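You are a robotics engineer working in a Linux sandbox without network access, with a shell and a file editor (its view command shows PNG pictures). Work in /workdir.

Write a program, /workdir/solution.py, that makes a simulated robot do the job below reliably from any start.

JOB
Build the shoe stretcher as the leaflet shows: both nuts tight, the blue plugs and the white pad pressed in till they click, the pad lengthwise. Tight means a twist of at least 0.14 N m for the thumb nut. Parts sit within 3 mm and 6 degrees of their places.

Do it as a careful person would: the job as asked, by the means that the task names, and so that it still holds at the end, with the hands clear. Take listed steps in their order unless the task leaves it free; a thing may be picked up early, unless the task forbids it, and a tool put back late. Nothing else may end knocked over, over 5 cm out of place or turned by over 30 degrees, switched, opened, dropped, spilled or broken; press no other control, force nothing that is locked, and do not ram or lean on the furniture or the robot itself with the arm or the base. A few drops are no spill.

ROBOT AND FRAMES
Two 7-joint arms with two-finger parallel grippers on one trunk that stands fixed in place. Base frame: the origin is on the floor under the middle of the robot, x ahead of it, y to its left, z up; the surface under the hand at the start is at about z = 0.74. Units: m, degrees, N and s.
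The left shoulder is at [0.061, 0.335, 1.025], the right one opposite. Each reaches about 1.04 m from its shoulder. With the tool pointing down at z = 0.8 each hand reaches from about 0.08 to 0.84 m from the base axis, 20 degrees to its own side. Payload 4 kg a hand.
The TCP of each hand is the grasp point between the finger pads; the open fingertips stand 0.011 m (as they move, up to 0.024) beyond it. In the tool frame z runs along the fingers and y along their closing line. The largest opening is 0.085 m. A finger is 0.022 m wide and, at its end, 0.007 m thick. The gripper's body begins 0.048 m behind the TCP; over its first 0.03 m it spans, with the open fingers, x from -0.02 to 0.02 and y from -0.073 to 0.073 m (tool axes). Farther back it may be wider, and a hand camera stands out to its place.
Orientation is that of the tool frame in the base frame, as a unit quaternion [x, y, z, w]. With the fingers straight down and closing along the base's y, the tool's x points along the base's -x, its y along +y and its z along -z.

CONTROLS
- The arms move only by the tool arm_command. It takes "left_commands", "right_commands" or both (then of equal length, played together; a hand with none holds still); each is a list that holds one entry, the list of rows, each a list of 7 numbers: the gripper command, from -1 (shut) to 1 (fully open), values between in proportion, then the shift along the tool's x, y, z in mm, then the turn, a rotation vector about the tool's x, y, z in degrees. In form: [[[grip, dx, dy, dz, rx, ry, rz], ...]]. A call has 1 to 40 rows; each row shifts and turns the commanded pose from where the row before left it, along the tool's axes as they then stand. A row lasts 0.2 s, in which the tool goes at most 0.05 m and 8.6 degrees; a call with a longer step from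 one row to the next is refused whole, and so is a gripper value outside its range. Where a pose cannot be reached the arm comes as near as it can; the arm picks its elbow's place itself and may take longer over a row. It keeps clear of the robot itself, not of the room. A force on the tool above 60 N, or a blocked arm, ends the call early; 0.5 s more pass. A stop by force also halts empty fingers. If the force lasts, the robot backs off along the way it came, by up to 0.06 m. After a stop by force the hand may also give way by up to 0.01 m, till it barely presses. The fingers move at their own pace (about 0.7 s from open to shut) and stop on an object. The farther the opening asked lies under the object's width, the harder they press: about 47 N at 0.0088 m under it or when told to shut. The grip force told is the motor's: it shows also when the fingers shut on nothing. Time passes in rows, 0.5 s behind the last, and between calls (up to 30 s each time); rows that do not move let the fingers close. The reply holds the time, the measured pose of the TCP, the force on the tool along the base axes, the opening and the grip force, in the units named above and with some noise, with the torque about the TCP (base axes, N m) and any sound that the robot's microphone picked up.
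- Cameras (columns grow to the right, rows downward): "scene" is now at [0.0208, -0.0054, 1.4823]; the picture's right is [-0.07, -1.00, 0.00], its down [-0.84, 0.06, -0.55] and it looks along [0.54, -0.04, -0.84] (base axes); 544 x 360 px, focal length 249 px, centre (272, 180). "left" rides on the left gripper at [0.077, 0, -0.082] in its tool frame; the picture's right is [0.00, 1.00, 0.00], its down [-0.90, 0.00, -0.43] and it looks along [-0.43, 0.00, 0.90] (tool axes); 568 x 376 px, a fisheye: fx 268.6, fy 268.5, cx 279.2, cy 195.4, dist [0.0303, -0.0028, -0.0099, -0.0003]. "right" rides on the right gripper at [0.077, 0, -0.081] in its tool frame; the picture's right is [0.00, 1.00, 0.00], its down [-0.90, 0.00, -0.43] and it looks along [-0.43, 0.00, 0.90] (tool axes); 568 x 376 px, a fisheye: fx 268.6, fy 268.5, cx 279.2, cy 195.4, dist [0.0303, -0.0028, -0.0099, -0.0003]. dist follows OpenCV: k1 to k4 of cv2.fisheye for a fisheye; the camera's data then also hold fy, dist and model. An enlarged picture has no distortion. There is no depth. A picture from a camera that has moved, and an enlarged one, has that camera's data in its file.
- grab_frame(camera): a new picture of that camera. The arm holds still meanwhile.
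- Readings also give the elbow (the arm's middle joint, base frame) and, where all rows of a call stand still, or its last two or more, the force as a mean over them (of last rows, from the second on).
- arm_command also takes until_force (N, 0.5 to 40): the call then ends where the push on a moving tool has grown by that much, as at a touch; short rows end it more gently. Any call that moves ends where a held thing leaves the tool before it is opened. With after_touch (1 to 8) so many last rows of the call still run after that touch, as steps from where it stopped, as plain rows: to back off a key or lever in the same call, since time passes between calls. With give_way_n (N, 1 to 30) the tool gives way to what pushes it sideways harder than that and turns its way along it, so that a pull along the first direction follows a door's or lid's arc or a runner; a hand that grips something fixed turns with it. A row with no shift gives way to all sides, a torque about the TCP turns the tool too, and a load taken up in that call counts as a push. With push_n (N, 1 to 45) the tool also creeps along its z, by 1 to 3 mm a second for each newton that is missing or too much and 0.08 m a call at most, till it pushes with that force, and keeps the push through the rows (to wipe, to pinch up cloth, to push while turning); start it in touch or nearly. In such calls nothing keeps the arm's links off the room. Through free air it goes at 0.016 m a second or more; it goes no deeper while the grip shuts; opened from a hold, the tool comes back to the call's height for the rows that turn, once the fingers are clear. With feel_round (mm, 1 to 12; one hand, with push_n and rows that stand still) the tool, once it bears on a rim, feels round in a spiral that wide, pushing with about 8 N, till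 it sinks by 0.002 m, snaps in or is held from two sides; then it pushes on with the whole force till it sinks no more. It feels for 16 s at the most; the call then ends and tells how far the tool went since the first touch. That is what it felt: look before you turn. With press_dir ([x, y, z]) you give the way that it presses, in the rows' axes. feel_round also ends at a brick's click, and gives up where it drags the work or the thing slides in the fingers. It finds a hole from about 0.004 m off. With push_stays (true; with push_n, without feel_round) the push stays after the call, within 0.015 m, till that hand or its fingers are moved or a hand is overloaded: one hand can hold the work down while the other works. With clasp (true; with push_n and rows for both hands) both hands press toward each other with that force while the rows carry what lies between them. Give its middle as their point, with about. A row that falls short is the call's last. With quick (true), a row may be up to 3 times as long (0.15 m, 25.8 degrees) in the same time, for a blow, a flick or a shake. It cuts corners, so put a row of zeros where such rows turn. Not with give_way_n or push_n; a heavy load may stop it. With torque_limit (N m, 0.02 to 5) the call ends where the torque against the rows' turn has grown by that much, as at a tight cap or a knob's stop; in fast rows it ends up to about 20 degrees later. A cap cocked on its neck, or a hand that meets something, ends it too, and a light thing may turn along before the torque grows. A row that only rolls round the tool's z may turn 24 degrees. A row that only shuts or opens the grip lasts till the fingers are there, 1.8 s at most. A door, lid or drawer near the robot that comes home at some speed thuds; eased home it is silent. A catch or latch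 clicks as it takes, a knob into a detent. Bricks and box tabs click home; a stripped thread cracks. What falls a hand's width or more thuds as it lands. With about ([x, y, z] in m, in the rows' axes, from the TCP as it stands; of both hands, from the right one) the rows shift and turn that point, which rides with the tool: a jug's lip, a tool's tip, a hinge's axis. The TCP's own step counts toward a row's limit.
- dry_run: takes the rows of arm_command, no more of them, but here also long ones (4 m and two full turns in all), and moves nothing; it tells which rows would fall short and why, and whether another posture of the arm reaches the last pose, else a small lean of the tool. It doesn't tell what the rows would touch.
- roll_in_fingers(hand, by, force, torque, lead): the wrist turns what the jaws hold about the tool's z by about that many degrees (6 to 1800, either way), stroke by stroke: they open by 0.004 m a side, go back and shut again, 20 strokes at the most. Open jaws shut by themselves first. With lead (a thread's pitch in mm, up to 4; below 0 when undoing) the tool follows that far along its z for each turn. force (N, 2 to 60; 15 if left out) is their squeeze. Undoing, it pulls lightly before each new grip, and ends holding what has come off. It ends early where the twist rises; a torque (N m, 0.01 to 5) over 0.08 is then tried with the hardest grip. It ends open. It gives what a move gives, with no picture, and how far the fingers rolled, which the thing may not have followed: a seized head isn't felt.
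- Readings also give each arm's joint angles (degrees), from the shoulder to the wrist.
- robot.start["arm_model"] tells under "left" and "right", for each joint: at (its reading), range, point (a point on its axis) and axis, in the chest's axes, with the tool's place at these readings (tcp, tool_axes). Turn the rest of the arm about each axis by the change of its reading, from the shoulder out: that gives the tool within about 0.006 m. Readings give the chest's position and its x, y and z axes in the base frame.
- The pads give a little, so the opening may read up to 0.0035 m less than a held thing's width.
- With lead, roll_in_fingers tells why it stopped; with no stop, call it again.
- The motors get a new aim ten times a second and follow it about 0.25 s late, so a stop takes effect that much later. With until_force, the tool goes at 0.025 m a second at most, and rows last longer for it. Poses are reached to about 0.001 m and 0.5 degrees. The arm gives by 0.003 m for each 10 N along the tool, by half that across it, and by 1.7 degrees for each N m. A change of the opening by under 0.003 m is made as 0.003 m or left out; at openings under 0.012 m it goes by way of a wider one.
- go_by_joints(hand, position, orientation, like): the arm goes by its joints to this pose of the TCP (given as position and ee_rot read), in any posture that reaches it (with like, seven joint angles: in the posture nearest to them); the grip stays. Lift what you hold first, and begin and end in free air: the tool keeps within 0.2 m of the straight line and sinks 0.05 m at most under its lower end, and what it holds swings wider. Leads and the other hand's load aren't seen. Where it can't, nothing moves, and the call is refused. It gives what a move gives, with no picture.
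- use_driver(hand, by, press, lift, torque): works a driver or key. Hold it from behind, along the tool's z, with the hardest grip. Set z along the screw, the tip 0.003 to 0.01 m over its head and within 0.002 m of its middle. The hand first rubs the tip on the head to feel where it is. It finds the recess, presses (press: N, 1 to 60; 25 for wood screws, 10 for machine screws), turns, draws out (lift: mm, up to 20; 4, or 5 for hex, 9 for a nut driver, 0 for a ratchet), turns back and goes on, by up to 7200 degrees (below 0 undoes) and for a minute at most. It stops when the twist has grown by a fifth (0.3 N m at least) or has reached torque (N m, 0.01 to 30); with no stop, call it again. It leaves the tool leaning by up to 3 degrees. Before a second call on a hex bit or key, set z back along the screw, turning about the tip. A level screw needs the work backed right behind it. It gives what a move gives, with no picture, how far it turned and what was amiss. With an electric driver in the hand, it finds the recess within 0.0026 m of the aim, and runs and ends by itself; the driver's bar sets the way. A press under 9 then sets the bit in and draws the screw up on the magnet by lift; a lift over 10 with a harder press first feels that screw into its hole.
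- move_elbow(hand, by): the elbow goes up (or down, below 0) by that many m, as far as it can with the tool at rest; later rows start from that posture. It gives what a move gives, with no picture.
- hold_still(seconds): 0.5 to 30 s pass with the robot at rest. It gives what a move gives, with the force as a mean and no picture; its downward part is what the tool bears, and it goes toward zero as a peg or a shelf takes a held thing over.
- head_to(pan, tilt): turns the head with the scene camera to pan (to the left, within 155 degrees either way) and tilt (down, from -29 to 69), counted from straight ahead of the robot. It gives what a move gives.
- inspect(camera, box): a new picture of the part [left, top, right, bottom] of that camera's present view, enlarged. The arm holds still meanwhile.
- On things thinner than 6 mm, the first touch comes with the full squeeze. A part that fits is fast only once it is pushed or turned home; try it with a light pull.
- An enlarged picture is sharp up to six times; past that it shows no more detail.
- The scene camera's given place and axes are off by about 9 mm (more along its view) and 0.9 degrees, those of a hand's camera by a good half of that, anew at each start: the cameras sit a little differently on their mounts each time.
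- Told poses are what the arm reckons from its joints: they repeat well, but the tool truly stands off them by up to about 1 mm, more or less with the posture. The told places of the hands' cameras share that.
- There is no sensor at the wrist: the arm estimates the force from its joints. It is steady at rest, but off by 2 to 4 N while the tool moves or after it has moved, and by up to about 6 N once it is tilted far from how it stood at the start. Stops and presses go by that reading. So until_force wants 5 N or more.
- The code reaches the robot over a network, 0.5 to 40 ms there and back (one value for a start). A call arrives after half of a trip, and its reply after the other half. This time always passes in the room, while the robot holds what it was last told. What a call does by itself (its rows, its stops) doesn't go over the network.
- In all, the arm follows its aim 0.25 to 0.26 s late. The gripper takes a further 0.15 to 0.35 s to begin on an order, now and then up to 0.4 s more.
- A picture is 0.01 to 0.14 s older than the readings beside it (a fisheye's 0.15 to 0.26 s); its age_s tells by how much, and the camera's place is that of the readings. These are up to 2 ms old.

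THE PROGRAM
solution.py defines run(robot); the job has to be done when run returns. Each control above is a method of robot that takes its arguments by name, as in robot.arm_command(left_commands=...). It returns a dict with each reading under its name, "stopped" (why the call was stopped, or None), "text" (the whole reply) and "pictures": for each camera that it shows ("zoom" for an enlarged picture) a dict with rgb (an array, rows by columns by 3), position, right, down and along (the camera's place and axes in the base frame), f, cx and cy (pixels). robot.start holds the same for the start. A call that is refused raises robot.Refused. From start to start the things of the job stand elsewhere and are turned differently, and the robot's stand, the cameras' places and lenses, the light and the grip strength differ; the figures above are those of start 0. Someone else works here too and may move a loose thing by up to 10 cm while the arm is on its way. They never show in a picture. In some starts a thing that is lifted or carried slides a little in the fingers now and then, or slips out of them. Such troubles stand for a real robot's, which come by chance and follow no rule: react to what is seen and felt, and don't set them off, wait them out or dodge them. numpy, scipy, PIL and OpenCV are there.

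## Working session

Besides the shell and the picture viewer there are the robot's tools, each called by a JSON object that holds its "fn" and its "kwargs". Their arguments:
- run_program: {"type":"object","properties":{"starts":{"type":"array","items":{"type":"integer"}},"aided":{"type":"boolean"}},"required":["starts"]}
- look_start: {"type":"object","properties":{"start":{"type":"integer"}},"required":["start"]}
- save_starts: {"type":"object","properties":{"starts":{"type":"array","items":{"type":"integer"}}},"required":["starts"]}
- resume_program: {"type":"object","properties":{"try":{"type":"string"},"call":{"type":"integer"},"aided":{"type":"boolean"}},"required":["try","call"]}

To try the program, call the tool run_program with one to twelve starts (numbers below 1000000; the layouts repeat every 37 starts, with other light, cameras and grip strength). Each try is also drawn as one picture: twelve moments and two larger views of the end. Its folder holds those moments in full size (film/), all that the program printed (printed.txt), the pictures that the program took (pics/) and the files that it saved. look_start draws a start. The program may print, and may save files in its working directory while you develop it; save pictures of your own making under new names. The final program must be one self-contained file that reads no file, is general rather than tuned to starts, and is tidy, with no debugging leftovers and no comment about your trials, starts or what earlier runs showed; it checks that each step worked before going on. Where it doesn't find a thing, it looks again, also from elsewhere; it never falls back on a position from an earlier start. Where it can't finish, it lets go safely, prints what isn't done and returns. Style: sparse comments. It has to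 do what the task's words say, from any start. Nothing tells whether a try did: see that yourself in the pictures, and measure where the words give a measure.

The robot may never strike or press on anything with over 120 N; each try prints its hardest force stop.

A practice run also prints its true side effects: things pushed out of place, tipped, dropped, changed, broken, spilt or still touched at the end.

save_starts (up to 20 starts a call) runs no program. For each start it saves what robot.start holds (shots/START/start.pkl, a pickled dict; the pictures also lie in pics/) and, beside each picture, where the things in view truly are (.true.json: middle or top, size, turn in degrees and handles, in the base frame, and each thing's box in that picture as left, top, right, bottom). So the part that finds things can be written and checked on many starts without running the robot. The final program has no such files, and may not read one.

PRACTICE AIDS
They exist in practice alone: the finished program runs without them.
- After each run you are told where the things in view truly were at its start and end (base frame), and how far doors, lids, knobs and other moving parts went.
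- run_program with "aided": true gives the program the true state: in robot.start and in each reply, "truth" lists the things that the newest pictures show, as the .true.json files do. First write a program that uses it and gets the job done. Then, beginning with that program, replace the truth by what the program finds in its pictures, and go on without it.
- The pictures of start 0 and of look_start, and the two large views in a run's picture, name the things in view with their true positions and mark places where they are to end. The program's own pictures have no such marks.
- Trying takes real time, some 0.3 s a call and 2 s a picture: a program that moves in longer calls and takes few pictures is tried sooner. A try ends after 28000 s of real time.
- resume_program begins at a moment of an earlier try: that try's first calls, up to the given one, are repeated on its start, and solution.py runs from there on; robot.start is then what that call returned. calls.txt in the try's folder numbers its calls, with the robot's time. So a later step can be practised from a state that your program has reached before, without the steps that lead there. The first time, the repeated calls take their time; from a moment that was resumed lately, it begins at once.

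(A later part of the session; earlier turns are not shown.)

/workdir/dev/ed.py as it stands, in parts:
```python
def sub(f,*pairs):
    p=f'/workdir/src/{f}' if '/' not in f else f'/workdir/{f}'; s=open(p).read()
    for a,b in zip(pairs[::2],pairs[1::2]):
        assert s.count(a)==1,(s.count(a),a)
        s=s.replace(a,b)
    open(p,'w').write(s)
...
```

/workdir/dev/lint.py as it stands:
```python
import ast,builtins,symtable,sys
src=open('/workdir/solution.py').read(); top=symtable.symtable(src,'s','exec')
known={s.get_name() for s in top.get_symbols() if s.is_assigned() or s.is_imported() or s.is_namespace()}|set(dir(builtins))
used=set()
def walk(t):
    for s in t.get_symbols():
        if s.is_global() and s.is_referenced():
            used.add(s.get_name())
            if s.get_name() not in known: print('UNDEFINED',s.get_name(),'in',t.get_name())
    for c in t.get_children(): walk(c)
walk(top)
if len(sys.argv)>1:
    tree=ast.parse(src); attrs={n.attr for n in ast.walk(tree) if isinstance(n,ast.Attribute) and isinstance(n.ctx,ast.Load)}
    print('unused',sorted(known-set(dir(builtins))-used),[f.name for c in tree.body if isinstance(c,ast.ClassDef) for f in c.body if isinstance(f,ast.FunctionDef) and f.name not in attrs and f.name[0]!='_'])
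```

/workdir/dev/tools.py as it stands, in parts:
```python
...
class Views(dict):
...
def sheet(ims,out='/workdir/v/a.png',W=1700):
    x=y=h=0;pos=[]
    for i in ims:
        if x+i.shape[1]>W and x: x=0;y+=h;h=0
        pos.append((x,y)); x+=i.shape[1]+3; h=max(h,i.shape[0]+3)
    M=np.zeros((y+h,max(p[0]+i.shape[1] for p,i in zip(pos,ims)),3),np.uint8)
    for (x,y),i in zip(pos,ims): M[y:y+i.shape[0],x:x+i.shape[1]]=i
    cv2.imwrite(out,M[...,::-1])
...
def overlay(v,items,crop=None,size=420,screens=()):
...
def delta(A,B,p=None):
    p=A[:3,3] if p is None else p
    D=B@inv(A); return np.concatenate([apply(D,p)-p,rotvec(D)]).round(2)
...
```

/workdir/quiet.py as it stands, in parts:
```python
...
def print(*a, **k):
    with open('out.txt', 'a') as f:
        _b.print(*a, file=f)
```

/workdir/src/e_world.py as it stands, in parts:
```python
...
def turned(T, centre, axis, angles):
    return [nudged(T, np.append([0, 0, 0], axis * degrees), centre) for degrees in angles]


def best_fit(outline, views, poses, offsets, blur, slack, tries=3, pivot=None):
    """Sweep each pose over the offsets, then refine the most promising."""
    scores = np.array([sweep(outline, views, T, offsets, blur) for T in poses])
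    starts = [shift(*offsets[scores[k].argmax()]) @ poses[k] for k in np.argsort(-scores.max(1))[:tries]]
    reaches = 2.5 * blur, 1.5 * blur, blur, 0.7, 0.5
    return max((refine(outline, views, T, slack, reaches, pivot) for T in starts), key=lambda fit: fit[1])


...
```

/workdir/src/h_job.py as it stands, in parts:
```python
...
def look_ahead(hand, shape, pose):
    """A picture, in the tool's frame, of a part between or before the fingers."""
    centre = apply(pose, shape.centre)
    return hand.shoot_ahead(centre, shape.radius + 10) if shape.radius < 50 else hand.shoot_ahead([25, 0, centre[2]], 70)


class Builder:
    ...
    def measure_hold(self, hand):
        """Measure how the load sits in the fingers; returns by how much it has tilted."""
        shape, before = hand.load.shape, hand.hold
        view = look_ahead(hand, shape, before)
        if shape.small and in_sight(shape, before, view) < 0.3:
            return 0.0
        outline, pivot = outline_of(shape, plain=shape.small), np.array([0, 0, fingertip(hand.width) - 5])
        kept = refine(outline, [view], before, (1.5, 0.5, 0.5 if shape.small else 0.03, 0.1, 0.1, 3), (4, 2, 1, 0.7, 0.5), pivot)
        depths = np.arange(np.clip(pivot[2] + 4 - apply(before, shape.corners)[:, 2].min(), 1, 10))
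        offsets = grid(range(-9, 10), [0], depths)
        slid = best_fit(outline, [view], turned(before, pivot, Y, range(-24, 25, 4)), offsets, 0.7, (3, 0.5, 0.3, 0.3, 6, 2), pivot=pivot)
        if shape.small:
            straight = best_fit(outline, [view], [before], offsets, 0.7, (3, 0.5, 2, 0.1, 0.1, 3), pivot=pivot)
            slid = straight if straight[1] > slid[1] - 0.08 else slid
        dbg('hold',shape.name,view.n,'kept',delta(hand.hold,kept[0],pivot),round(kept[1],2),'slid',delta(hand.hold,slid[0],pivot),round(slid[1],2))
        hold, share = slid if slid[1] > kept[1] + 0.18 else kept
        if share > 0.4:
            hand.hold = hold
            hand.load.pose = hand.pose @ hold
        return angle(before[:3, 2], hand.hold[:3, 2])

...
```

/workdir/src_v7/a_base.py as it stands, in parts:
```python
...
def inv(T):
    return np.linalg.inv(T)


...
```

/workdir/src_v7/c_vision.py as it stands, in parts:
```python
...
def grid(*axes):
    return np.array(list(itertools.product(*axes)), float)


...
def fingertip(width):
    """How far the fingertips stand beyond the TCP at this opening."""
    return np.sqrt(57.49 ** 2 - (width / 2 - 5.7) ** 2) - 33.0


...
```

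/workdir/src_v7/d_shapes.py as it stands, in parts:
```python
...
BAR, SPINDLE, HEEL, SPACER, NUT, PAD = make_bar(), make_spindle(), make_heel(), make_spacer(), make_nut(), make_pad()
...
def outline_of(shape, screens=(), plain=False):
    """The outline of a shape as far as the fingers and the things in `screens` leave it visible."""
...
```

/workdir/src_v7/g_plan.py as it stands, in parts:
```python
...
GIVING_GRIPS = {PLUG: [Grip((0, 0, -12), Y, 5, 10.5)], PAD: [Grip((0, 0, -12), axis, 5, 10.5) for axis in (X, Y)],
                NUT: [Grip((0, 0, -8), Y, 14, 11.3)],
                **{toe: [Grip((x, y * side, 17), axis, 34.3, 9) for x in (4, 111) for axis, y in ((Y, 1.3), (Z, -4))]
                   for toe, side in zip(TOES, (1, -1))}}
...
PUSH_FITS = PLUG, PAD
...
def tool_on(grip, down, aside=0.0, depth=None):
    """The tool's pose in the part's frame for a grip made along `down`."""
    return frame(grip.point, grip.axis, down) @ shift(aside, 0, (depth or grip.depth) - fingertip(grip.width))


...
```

```bash
cd /workdir && cat > /tmp/t9.py <<'E'
exec(open('/workdir/dev/tools.py').read())
V=Views('runs/057_start65'); a,b=V[82],V[83]; H=inv(tool_on(GIVING_GRIPS[PAD][1],Z)); G=a.tool; pivot=np.array([0,0,fingertip(a.width)-5]); o=outline_of(PAD,plain=True); ims=[]
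for tilt in (-20,-10,0,10,25):
    T0=G@turned(H,pivot,Y,[tilt])[0]
    T,s=best_fit(o,[a,b],[T0],grid(range(-9,10),(-1,0,1),range(-1,5))@G[:3,:3].T,0.7,(3,3,3,4,4,4))
    T1,s1=best_fit(o,[a],[T0],grid(range(-9,10),[0],range(-1,5))@G[:3,:3].T,0.7,(2,2,2,.1,.1,.1))
    print(tilt,delta(H,inv(G)@T,pivot),round(s,2),'|',delta(H,inv(G)@T1,pivot)[:3],round(s1,2))
    if tilt==0: ims+=[overlay(v,[(PAD,T)],size=400) for v in (a,b)]
ims.append(overlay(a,[(PAD,G@H)],size=400))
sheet(ims)
E
python3 /tmp/t9.py
```

```text
-20 [  0.72   0.38  -2.16   2.51 -18.39   2.95] 0.57 | [ 1.06  0.28 -1.97] 0.8
-10 [  3.27   0.14  -1.25   0.86 -10.05   2.75] 0.67 | [-0.96  0.26 -1.94] 0.81
0 [ 2.09 -0.28 -2.31 -0.68  2.59  1.61] 0.84 | [-2.45  0.29 -1.6 ] 0.81
10 [ 2.03 -0.27 -2.31 -0.73  2.85  1.16] 0.85 | [-5.45  0.1   1.27] 0.69
25 [-4.07  0.74 -2.3   2.98 18.32  1.98] 0.67 | [-4.52  0.37 -1.7 ] 0.97
```

View /workdir/v/a.png

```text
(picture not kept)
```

```bash
cd /workdir && cat > /tmp/e.py <<'E'
exec(open('/workdir/dev/ed.py').read())
sub('h_job.py','''        view = look_ahead(hand, shape, before)
        if shape.small and in_sight''','''        if shape in PUSH_FITS and hand.load_width < 6:
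            return 0.0
        view = look_ahead(hand, shape, before)
        if shape.small and in_sight''','''"""Measure how the load sits in the fingers; returns by how much it has tilted."""''','''"""Measure how the load sits in the fingers, unless they hold it by its stem; returns by how much it has tilted."""''')
E
python3 /tmp/e.py; ./build.sh dev/rec.py dev/x_drop.py
```

```text
2206 solution.py
```

{"fn": "run_program", "kwargs": {"starts": [1,5,8,10,14,16,22,25], "aided": true}}

```text
start 1: the program ran to its end; ended at 1452 s after 584 calls; force stops 0; side effects: none; picture: runs/058_start1/film.png
truly, at the start (base frame, m): stretcher bar middle [0.455, -0.162, 0.771], turned 78.0 degrees; stretcher spindle middle [0.666, 0.15, 0.76], turned -90.0 degrees; left toe half middle [0.697, -0.171, 0.757], turned -83.0 degrees; right toe half middle [0.597, -0.192, 0.757], turned -95.0 degrees; heel block middle [0.763, 0.142, 0.763], turned -1.0 degrees; link plate middle [0.79, 0.328, 0.742], turned 4.0 degrees; spacer ring middle [0.502, 0.269, 0.744], turned -92.0 degrees; spacer ring middle [0.636, 0.587, 0.744], turned 27.0 degrees; thumb nut middle [0.464, 0.45, 0.746], turned 155.0 degrees; thumb nut middle [0.711, 0.251, 0.746], turned -159.0 degrees; pressure plug middle [0.568, -0.023, 0.748], turned -135.0 degrees; pressure plug middle [0.89, -0.306, 0.748], turned -43.0 degrees; pressure plug middle [0.818, -0.31, 0.748], turned 57.0 degrees; instep pad middle [0.774, -0.167, 0.752], turned -53.0 degrees
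truly, at the end (base frame, m): stretcher bar middle [0.438, -0.075, 0.771], turned 90.0 degrees; stretcher spindle middle [0.438, -0.09, 0.755], turned 90.0 degrees; left toe half middle [0.413, 0.056, 0.761], turned 89.0 degrees; right toe half middle [0.468, 0.056, 0.761], turned 88.0 degrees; heel block middle [0.438, -0.153, 0.767], turned 89.0 degrees; link plate middle [0.449, 0.02, 0.78], turned -84.0 degrees; spacer ring middle [0.463, -0.011, 0.782], turned -88.0 degrees; spacer ring middle [0.415, -0.011, 0.782], turned 57.0 degrees; thumb nut middle [0.464, 0.45, 0.746], turned 155.0 degrees; pressure plug middle [0.568, -0.023, 0.748], turned -135.0 degrees; pressure plug middle [0.818, -0.31, 0.748], turned 57.0 degrees; instep pad middle [0.774, -0.167, 0.752], turned -53.0 degrees
failed 6 no grasp reaches the link plate

start 5: the program ran to its end; ended at 1458 s after 620 calls; force stops 0; side effects: none; picture: runs/058_start5/film.png
truly, at the start (base frame, m): stretcher bar middle [0.452, -0.031, 0.771], turned -125.0 degrees; stretcher spindle middle [0.666, 0.0, 0.76], turned -90.0 degrees; left toe half middle [0.73, -0.326, 0.757], turned -90.0 degrees; right toe half middle [0.627, -0.294, 0.757], turned -60.0 degrees; heel block middle [0.519, 0.394, 0.763], turned 120.0 degrees; link plate middle [0.725, 0.252, 0.752], turned -31.0 degrees; spacer ring middle [0.779, 0.192, 0.744], turned -25.0 degrees; spacer ring middle [0.597, 0.458, 0.744], turned 131.0 degrees; thumb nut middle [0.737, 0.358, 0.746], turned 80.0 degrees; thumb nut middle [0.912, 0.199, 0.746], turned 180.0 degrees; pressure plug middle [0.529, -0.472, 0.748], turned -98.0 degrees; pressure plug middle [0.345, -0.323, 0.748], turned 119.0 degrees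; pressure plug middle [0.625, -0.037, 0.748], turned 63.0 degrees; instep pad middle [0.835, -0.427, 0.752], turned -85.0 degrees
truly, at the end (base frame, m): stretcher bar middle [0.454, 0.017, 0.771], turned -108.0 degrees; stretcher spindle middle [0.458, 0.029, 0.755], turned -108.0 degrees; left toe half middle [0.441, -0.117, 0.761], turned -106.0 degrees; right toe half middle [0.388, -0.1, 0.761], turned -107.0 degrees; heel block middle [0.477, 0.091, 0.767], turned -108.0 degrees; link plate middle [0.725, 0.252, 0.752], turned -31.0 degrees; spacer ring middle [0.431, -0.044, 0.766], turned -115.0 degrees; spacer ring middle [0.457, -0.053, 0.782], turned -26.0 degrees; thumb nut middle [0.737, 0.358, 0.746], turned 80.0 degrees; pressure plug middle [0.529, -0.472, 0.748], turned -98.0 degrees; pressure plug middle [0.345, -0.323, 0.748], turned 119.0 degrees; pressure plug middle [0.625, -0.037, 0.748], turned 62.0 degrees; instep pad middle [0.835, -0.427, 0.752], turned -85.0 degrees
failed 5 no grasp reaches the spacer ring

start 8: the program ran to its end; ended at 2319 s after 832 calls; force stops 0; side effects: none; picture: runs/058_start8/film.png
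truly, at the start (base frame, m): stretcher bar middle [0.387, -0.013, 0.771], turned 119.0 degrees; stretcher spindle middle [0.616, 0.0, 0.76], turned -90.0 degrees; left toe half middle [0.779, -0.286, 0.757], turned -92.0 degrees; right toe half middle [0.534, -0.201, 0.757], turned -97.0 degrees; heel block middle [0.709, 0.436, 0.763], turned -164.0 degrees; link plate middle [0.565, 0.232, 0.742], turned 13.0 degrees; spacer ring middle [0.544, 0.323, 0.744], turned -93.0 degrees; spacer ring middle [0.661, 0.149, 0.744], turned -94.0 degrees; thumb nut middle [0.53, 0.081, 0.746], turned 18.0 degrees; thumb nut middle [0.542, 0.124, 0.746], turned -16.0 degrees; pressure plug middle [0.456, -0.301, 0.748], turned -152.0 degrees; pressure plug middle [0.712, -0.368, 0.748], turned 166.0 degrees; pressure plug middle [0.478, -0.563, 0.748], turned 166.0 degrees; instep pad middle [0.898, -0.328, 0.752], turned 107.0 degrees; leaflet middle [0.896, 0.063, 0.873], turned -108.0 degrees
truly, at the end (base frame, m): stretcher bar middle [0.381, 0.015, 0.771], turned 86.0 degrees; stretcher spindle middle [0.38, 0.001, 0.755], turned 86.0 degrees; left toe half middle [0.361, 0.147, 0.761], turned 87.0 degrees; right toe half middle [0.417, 0.144, 0.761], turned 87.0 degrees; heel block middle [0.376, -0.064, 0.767], turned 87.0 degrees; link plate middle [0.385, 0.079, 0.788], turned 85.0 degrees; spacer ring middle [0.362, 0.081, 0.782], turned -35.0 degrees; spacer ring middle [0.409, 0.078, 0.782], turned 152.0 degrees; thumb nut middle [0.361, 0.081, 0.797], turned 61.0 degrees; thumb nut middle [0.409, 0.078, 0.797], turned 177.0 degrees; pressure plug middle [0.359, 0.147, 0.78], turned -103.0 degrees; pressure plug middle [0.369, 0.185, 0.781], turned 55.0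 degrees; pressure plug middle [0.413, 0.186, 0.78], turned 5.0 degrees; instep pad middle [0.416, 0.142, 0.781], turned -94.0 degrees

start 10: the program ran to its end; ended at 1737 s after 736 calls; force stops 0; side effects: none; picture: runs/058_start10/film.png
truly, at the start (base frame, m): stretcher bar middle [0.606, 0.125, 0.771], turned -90.0 degrees; stretcher spindle middle [0.716, 0.05, 0.76], turned -90.0 degrees; left toe half middle [0.69, -0.299, 0.757], turned -110.0 degrees; right toe half middle [0.594, -0.266, 0.757], turned -93.0 degrees; heel block middle [0.881, 0.276, 0.763], turned -114.0 degrees; link plate middle [0.67, 0.163, 0.742], turned 1.0 degrees; spacer ring middle [0.709, 0.381, 0.744], turned 8.0 degrees; spacer ring middle [0.538, 0.409, 0.744], turned 169.0 degrees; thumb nut middle [0.612, 0.327, 0.746], turned 125.0 degrees; thumb nut middle [0.677, 0.468, 0.746], turned -99.0 degrees; pressure plug middle [0.658, -0.458, 0.748], turned -9.0 degrees; pressure plug middle [0.856, -0.245, 0.748], turned 167.0 degrees; pressure plug middle [0.806, -0.243, 0.748], turned 18.0 degrees; instep pad middle [0.619, -0.038, 0.752], turned -162.0 degrees
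truly, at the end (base frame, m): stretcher bar middle [0.539, 0.127, 0.771], turned -90.0 degrees; stretcher spindle middle [0.539, 0.143, 0.755], turned -90.0 degrees; left toe half middle [0.568, -0.004, 0.761], turned -90.0 degrees; right toe half middle [0.512, -0.004, 0.761], turned -90.0 degrees; heel block middle [0.539, 0.205, 0.767], turned -89.0 degrees; link plate middle [0.67, 0.163, 0.742], turned 1.0 degrees; spacer ring middle [0.542, 0.075, 0.766], turned -133.0 degrees; spacer ring middle [0.564, 0.063, 0.782], turned 22.0 degrees; pressure plug middle [0.658, -0.458, 0.748], turned -9.0 degrees; pressure plug middle [0.806, -0.243, 0.748], turned 18.0 degrees; instep pad middle [0.625, -0.045, 0.752], turned -109.0 degrees
failed 5 no grasp reaches the spacer ring

start 14: the program ran to its end; ended at 577 s after 214 calls; force stops 0; side effects: none; picture: runs/058_start14/film.png
truly, at the start (base frame, m): stretcher bar middle [0.785, -0.004, 0.771], turned -99.0 degrees; stretcher spindle middle [0.616, -0.05, 0.76], turned -90.0 degrees; left toe half middle [0.736, -0.288, 0.757], turned -71.0 degrees; right toe half middle [0.59, -0.363, 0.757], turned -79.0 degrees; heel block middle [0.448, 0.301, 0.763], turned 149.0 degrees; link plate middle [0.577, 0.185, 0.742], turned -14.0 degrees; spacer ring middle [0.551, -0.049, 0.744], turned 116.0 degrees; spacer ring middle [0.523, 0.291, 0.744], turned 80.0 degrees; thumb nut middle [0.701, 0.127, 0.746], turned 77.0 degrees; thumb nut middle [0.677, 0.319, 0.746], turned 170.0 degrees; pressure plug middle [0.444, -0.399, 0.748], turned 174.0 degrees; pressure plug middle [0.704, -0.597, 0.748], turned 14.0 degrees; pressure plug middle [0.56, -0.208, 0.748], turned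 178.0 degrees; instep pad middle [0.764, -0.617, 0.752], turned -60.0 degrees
truly, at the end (base frame, m): stretcher bar middle [0.409, 0.025, 0.771], turned -90.0 degrees; stretcher spindle middle [0.417, 0.04, 0.753], turned -86.0 degrees; left toe half middle [0.736, -0.288, 0.757], turned -71.0 degrees; right toe half middle [0.59, -0.363, 0.757], turned -79.0 degrees; heel block middle [0.448, 0.301, 0.763], turned 149.0 degrees; link plate middle [0.577, 0.185, 0.742], turned -14.0 degrees; spacer ring middle [0.551, -0.049, 0.744], turned 116.0 degrees; spacer ring middle [0.523, 0.291, 0.744], turned 80.0 degrees; thumb nut middle [0.701, 0.127, 0.746], turned 77.0 degrees; thumb nut middle [0.677, 0.319, 0.746], turned 170.0 degrees; pressure plug middle [0.444, -0.399, 0.748], turned 174.0 degrees; pressure plug middle [0.704, -0.597, 0.748], turned 14.0 degrees; pressure plug middle [0.56, -0.208, 0.748], turned 178.0 degrees; instep pad middle [0.764, -0.617, 0.752], turned -60.0 degrees
failed 0 the stretcher spindle is hemmed in

start 16: the program ran to its end; ended at 2372 s after 870 calls; force stops 0; side effects: none; picture: runs/058_start16/film.png
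truly, at the start (base frame, m): stretcher bar middle [0.585, 0.02, 0.771], turned -120.0 degrees; stretcher spindle middle [0.716, 0.05, 0.76], turned -90.0 degrees; left toe half middle [0.781, -0.28, 0.757], turned -90.0 degrees; right toe half middle [0.701, -0.245, 0.757], turned -90.0 degrees; heel block middle [0.63, 0.422, 0.763], turned 124.0 degrees; link plate middle [0.852, 0.261, 0.742], turned -29.0 degrees; spacer ring middle [0.742, 0.422, 0.744], turned 162.0 degrees; spacer ring middle [0.829, 0.146, 0.744], turned -126.0 degrees; thumb nut middle [0.774, 0.47, 0.746], turned -85.0 degrees; thumb nut middle [0.634, 0.308, 0.746], turned -42.0 degrees; pressure plug middle [0.545, -0.273, 0.748], turned 90.0 degrees; pressure plug middle [0.846, -0.378, 0.748], turned -73.0 degrees; pressure plug middle [0.552, -0.233, 0.748], turned 87.0 degrees; instep pad middle [0.6, -0.501, 0.752], turned 173.0 degrees
truly, at the end (base frame, m): stretcher bar middle [0.494, 0.097, 0.771], turned -97.0 degrees; stretcher spindle middle [0.495, 0.111, 0.755], turned -97.0 degrees; left toe half middle [0.507, -0.037, 0.761], turned -95.0 degrees; right toe half middle [0.45, -0.03, 0.761], turned -98.0 degrees; heel block middle [0.503, 0.174, 0.767], turned -95.0 degrees; link plate middle [0.486, 0.032, 0.788], turned 83.0 degrees; spacer ring middle [0.51, 0.029, 0.782], turned -74.0 degrees; spacer ring middle [0.462, 0.035, 0.782], turned -30.0 degrees; thumb nut middle [0.462, 0.035, 0.797], turned 61.0 degrees; thumb nut middle [0.51, 0.029, 0.797], turned 152.0 degrees; pressure plug middle [0.498, -0.074, 0.78], turned 38.0 degrees; pressure plug middle [0.451, -0.072, 0.78], turned -14.0 degrees; pressure plug middle [0.51, -0.037, 0.781], turned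 101.0 degrees; instep pad middle [0.451, -0.028, 0.781], turned -97.0 degrees

start 22: the program ran to its end; ended at 2929 s after 1183 calls; force stops 0; side effects: none; picture: runs/058_start22/film.png
truly, at the start (base frame, m): stretcher bar middle [0.413, 0.015, 0.771], turned -68.0 degrees; stretcher spindle middle [0.616, 0.05, 0.76], turned -90.0 degrees; left toe half middle [0.753, -0.205, 0.757], turned -100.0 degrees; right toe half middle [0.539, -0.295, 0.757], turned -80.0 degrees; heel block middle [0.476, 0.438, 0.763], turned 79.0 degrees; link plate middle [0.753, 0.236, 0.742], turned 1.0 degrees; spacer ring middle [0.416, 0.188, 0.744], turned 73.0 degrees; spacer ring middle [0.671, -0.045, 0.744], turned 18.0 degrees; thumb nut middle [0.484, 0.35, 0.746], turned -2.0 degrees; thumb nut middle [0.719, 0.056, 0.746], turned 168.0 degrees; pressure plug middle [0.67, -0.187, 0.748], turned 151.0 degrees; pressure plug middle [0.815, -0.308, 0.748], turned 149.0 degrees; pressure plug middle [0.677, -0.273, 0.748], turned 10.0 degrees; instep pad middle [0.415, -0.158, 0.752], turned -168.0 degrees
truly, at the end (base frame, m): stretcher bar middle [0.489, 0.08, 0.771], turned -107.0 degrees; stretcher spindle middle [0.493, 0.095, 0.755], turned -107.0 degrees; left toe half middle [0.476, -0.053, 0.761], turned -108.0 degrees; right toe half middle [0.424, -0.038, 0.761], turned -107.0 degrees; heel block middle [0.511, 0.154, 0.767], turned -106.0 degrees; link plate middle [0.753, 0.236, 0.742], turned 1.0 degrees; spacer ring middle [0.501, -0.003, 0.782], turned -40.0 degrees; spacer ring middle [0.36, 0.059, 0.744], turned -7.0 degrees; thumb nut middle [0.484, 0.35, 0.746], turned -2.0 degrees; thumb nut middle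 [0.719, 0.056, 0.746], turned 168.0 degrees; pressure plug middle [0.67, -0.187, 0.748], turned 151.0 degrees; pressure plug middle [0.815, -0.308, 0.748], turned 149.0 degrees; pressure plug middle [0.677, -0.273, 0.748], turned 10.0 degrees; instep pad middle [0.415, -0.158, 0.752], turned -168.0 degrees
failed 4 the spacer ring sticks on its pins

start 25: the program ran to its end; ended at 3055 s after 1210 calls; force stops 0; side effects: none; picture: runs/058_start25/film.png
truly, at the start (base frame, m): stretcher bar middle [0.455, 0.037, 0.771], turned -49.0 degrees; stretcher spindle middle [0.616, 0.05, 0.76], turned -90.0 degrees; left toe half middle [0.657, -0.247, 0.757], turned -67.0 degrees; right toe half middle [0.532, -0.294, 0.757], turned -83.0 degrees; heel block middle [0.714, 0.003, 0.763], turned 65.0 degrees; link plate middle [0.731, 0.195, 0.742], turned 4.0 degrees; spacer ring middle [0.633, 0.28, 0.744], turned 61.0 degrees; spacer ring middle [0.666, 0.334, 0.744], turned 95.0 degrees; thumb nut middle [0.437, 0.232, 0.746], turned 138.0 degrees; thumb nut middle [0.582, 0.378, 0.746], turned 34.0 degrees; pressure plug middle [0.76, -0.073, 0.748], turned -32.0 degrees; pressure plug middle [0.522, -0.48, 0.748], turned -96.0 degrees; pressure plug middle [0.744, -0.337, 0.748], turned 9.0 degrees; instep pad middle [0.804, -0.348, 0.752], turned 93.0 degrees
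truly, at the end (base frame, m): stretcher bar middle [0.372, -0.024, 0.771], turned -94.0 degrees; stretcher spindle middle [0.373, -0.01, 0.755], turned -94.0 degrees; left toe half middle [0.39, -0.157, 0.761], turned -94.0 degrees; right toe half middle [0.337, -0.154, 0.761], turned -93.0 degrees; heel block middle [0.378, 0.053, 0.767], turned -94.0 degrees; link plate middle [0.731, 0.195, 0.742], turned 4.0 degrees; spacer ring middle [0.382, -0.097, 0.782], turned -65.0 degrees; spacer ring middle [0.482, -0.09, 0.744], turned 53.0 degrees; thumb nut middle [0.437, 0.232, 0.746], turned 138.0 degrees; pressure plug middle [0.76, -0.073, 0.748], turned -32.0 degrees; pressure plug middle [0.522, -0.48, 0.748], turned -96.0 degrees; pressure plug middle [0.744, -0.337, 0.748], turned 9.0 degrees; instep pad middle [0.804, -0.348, 0.752], turned 93.0 degrees
failed 4 the spacer ring sticks on its pins
```

```bash
cd /workdir; ls; wc -l src/*; cat final.sh build.sh log.sh
```

```text
__pycache__
build.sh
dev
dev0.py
exp_base.py
final.sh
final_v1.py
final_v2.py
log.sh
mont.py
pics
quiet.py
resume.sh
runs
shots
solution.py
src
src_v1
src_v2
src_v3
src_v4
src_v5
src_v6
src_v7
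start0
tr.py
v
    89 src/a_base.py
    66 src/b_kin.py
   172 src/c_vision.py
   245 src/d_shapes.py
   295 src/e_world.py
   205 src/f_hand.py
   341 src/g_plan.py
   693 src/h_job.py
  2106 total
#!/bin/bash
cd /workdir; cat src/*.py | grep -vE '^\s*(dbg|state|heard|checkpoint)\(' | sed 's/Builder(Counted(robot))/Builder(robot)/' | python3 -c "
import sys,re
s=sys.stdin.read().rstrip()+'\n'
s=re.sub(r'\n+(# -{20,})',r'\n\n\n\1',s)
sys.stdout.write(s)" > solution.py
python3 -m py_compile solution.py && wc -l solution.py && python3 dev/lint.py u
#!/bin/bash
# build.sh [dev files...]  -> solution.py
cd /workdir; cat src/*.py "$@" > solution.py; python3 -m py_compile solution.py && wc -l solution.py
python3 dev/lint.py
#!/bin/bash
# log.sh RUNDIR [grep pattern] : compact out.txt
grep -E "${2:-.}" $1/out.txt | sed -E 's/-0\.0([],])/0\1/g; s/\.0([],])/\1/g; s/, / /g; s/stretcher //; s/ +/ /g' | cut -c1-${W:-170}
```

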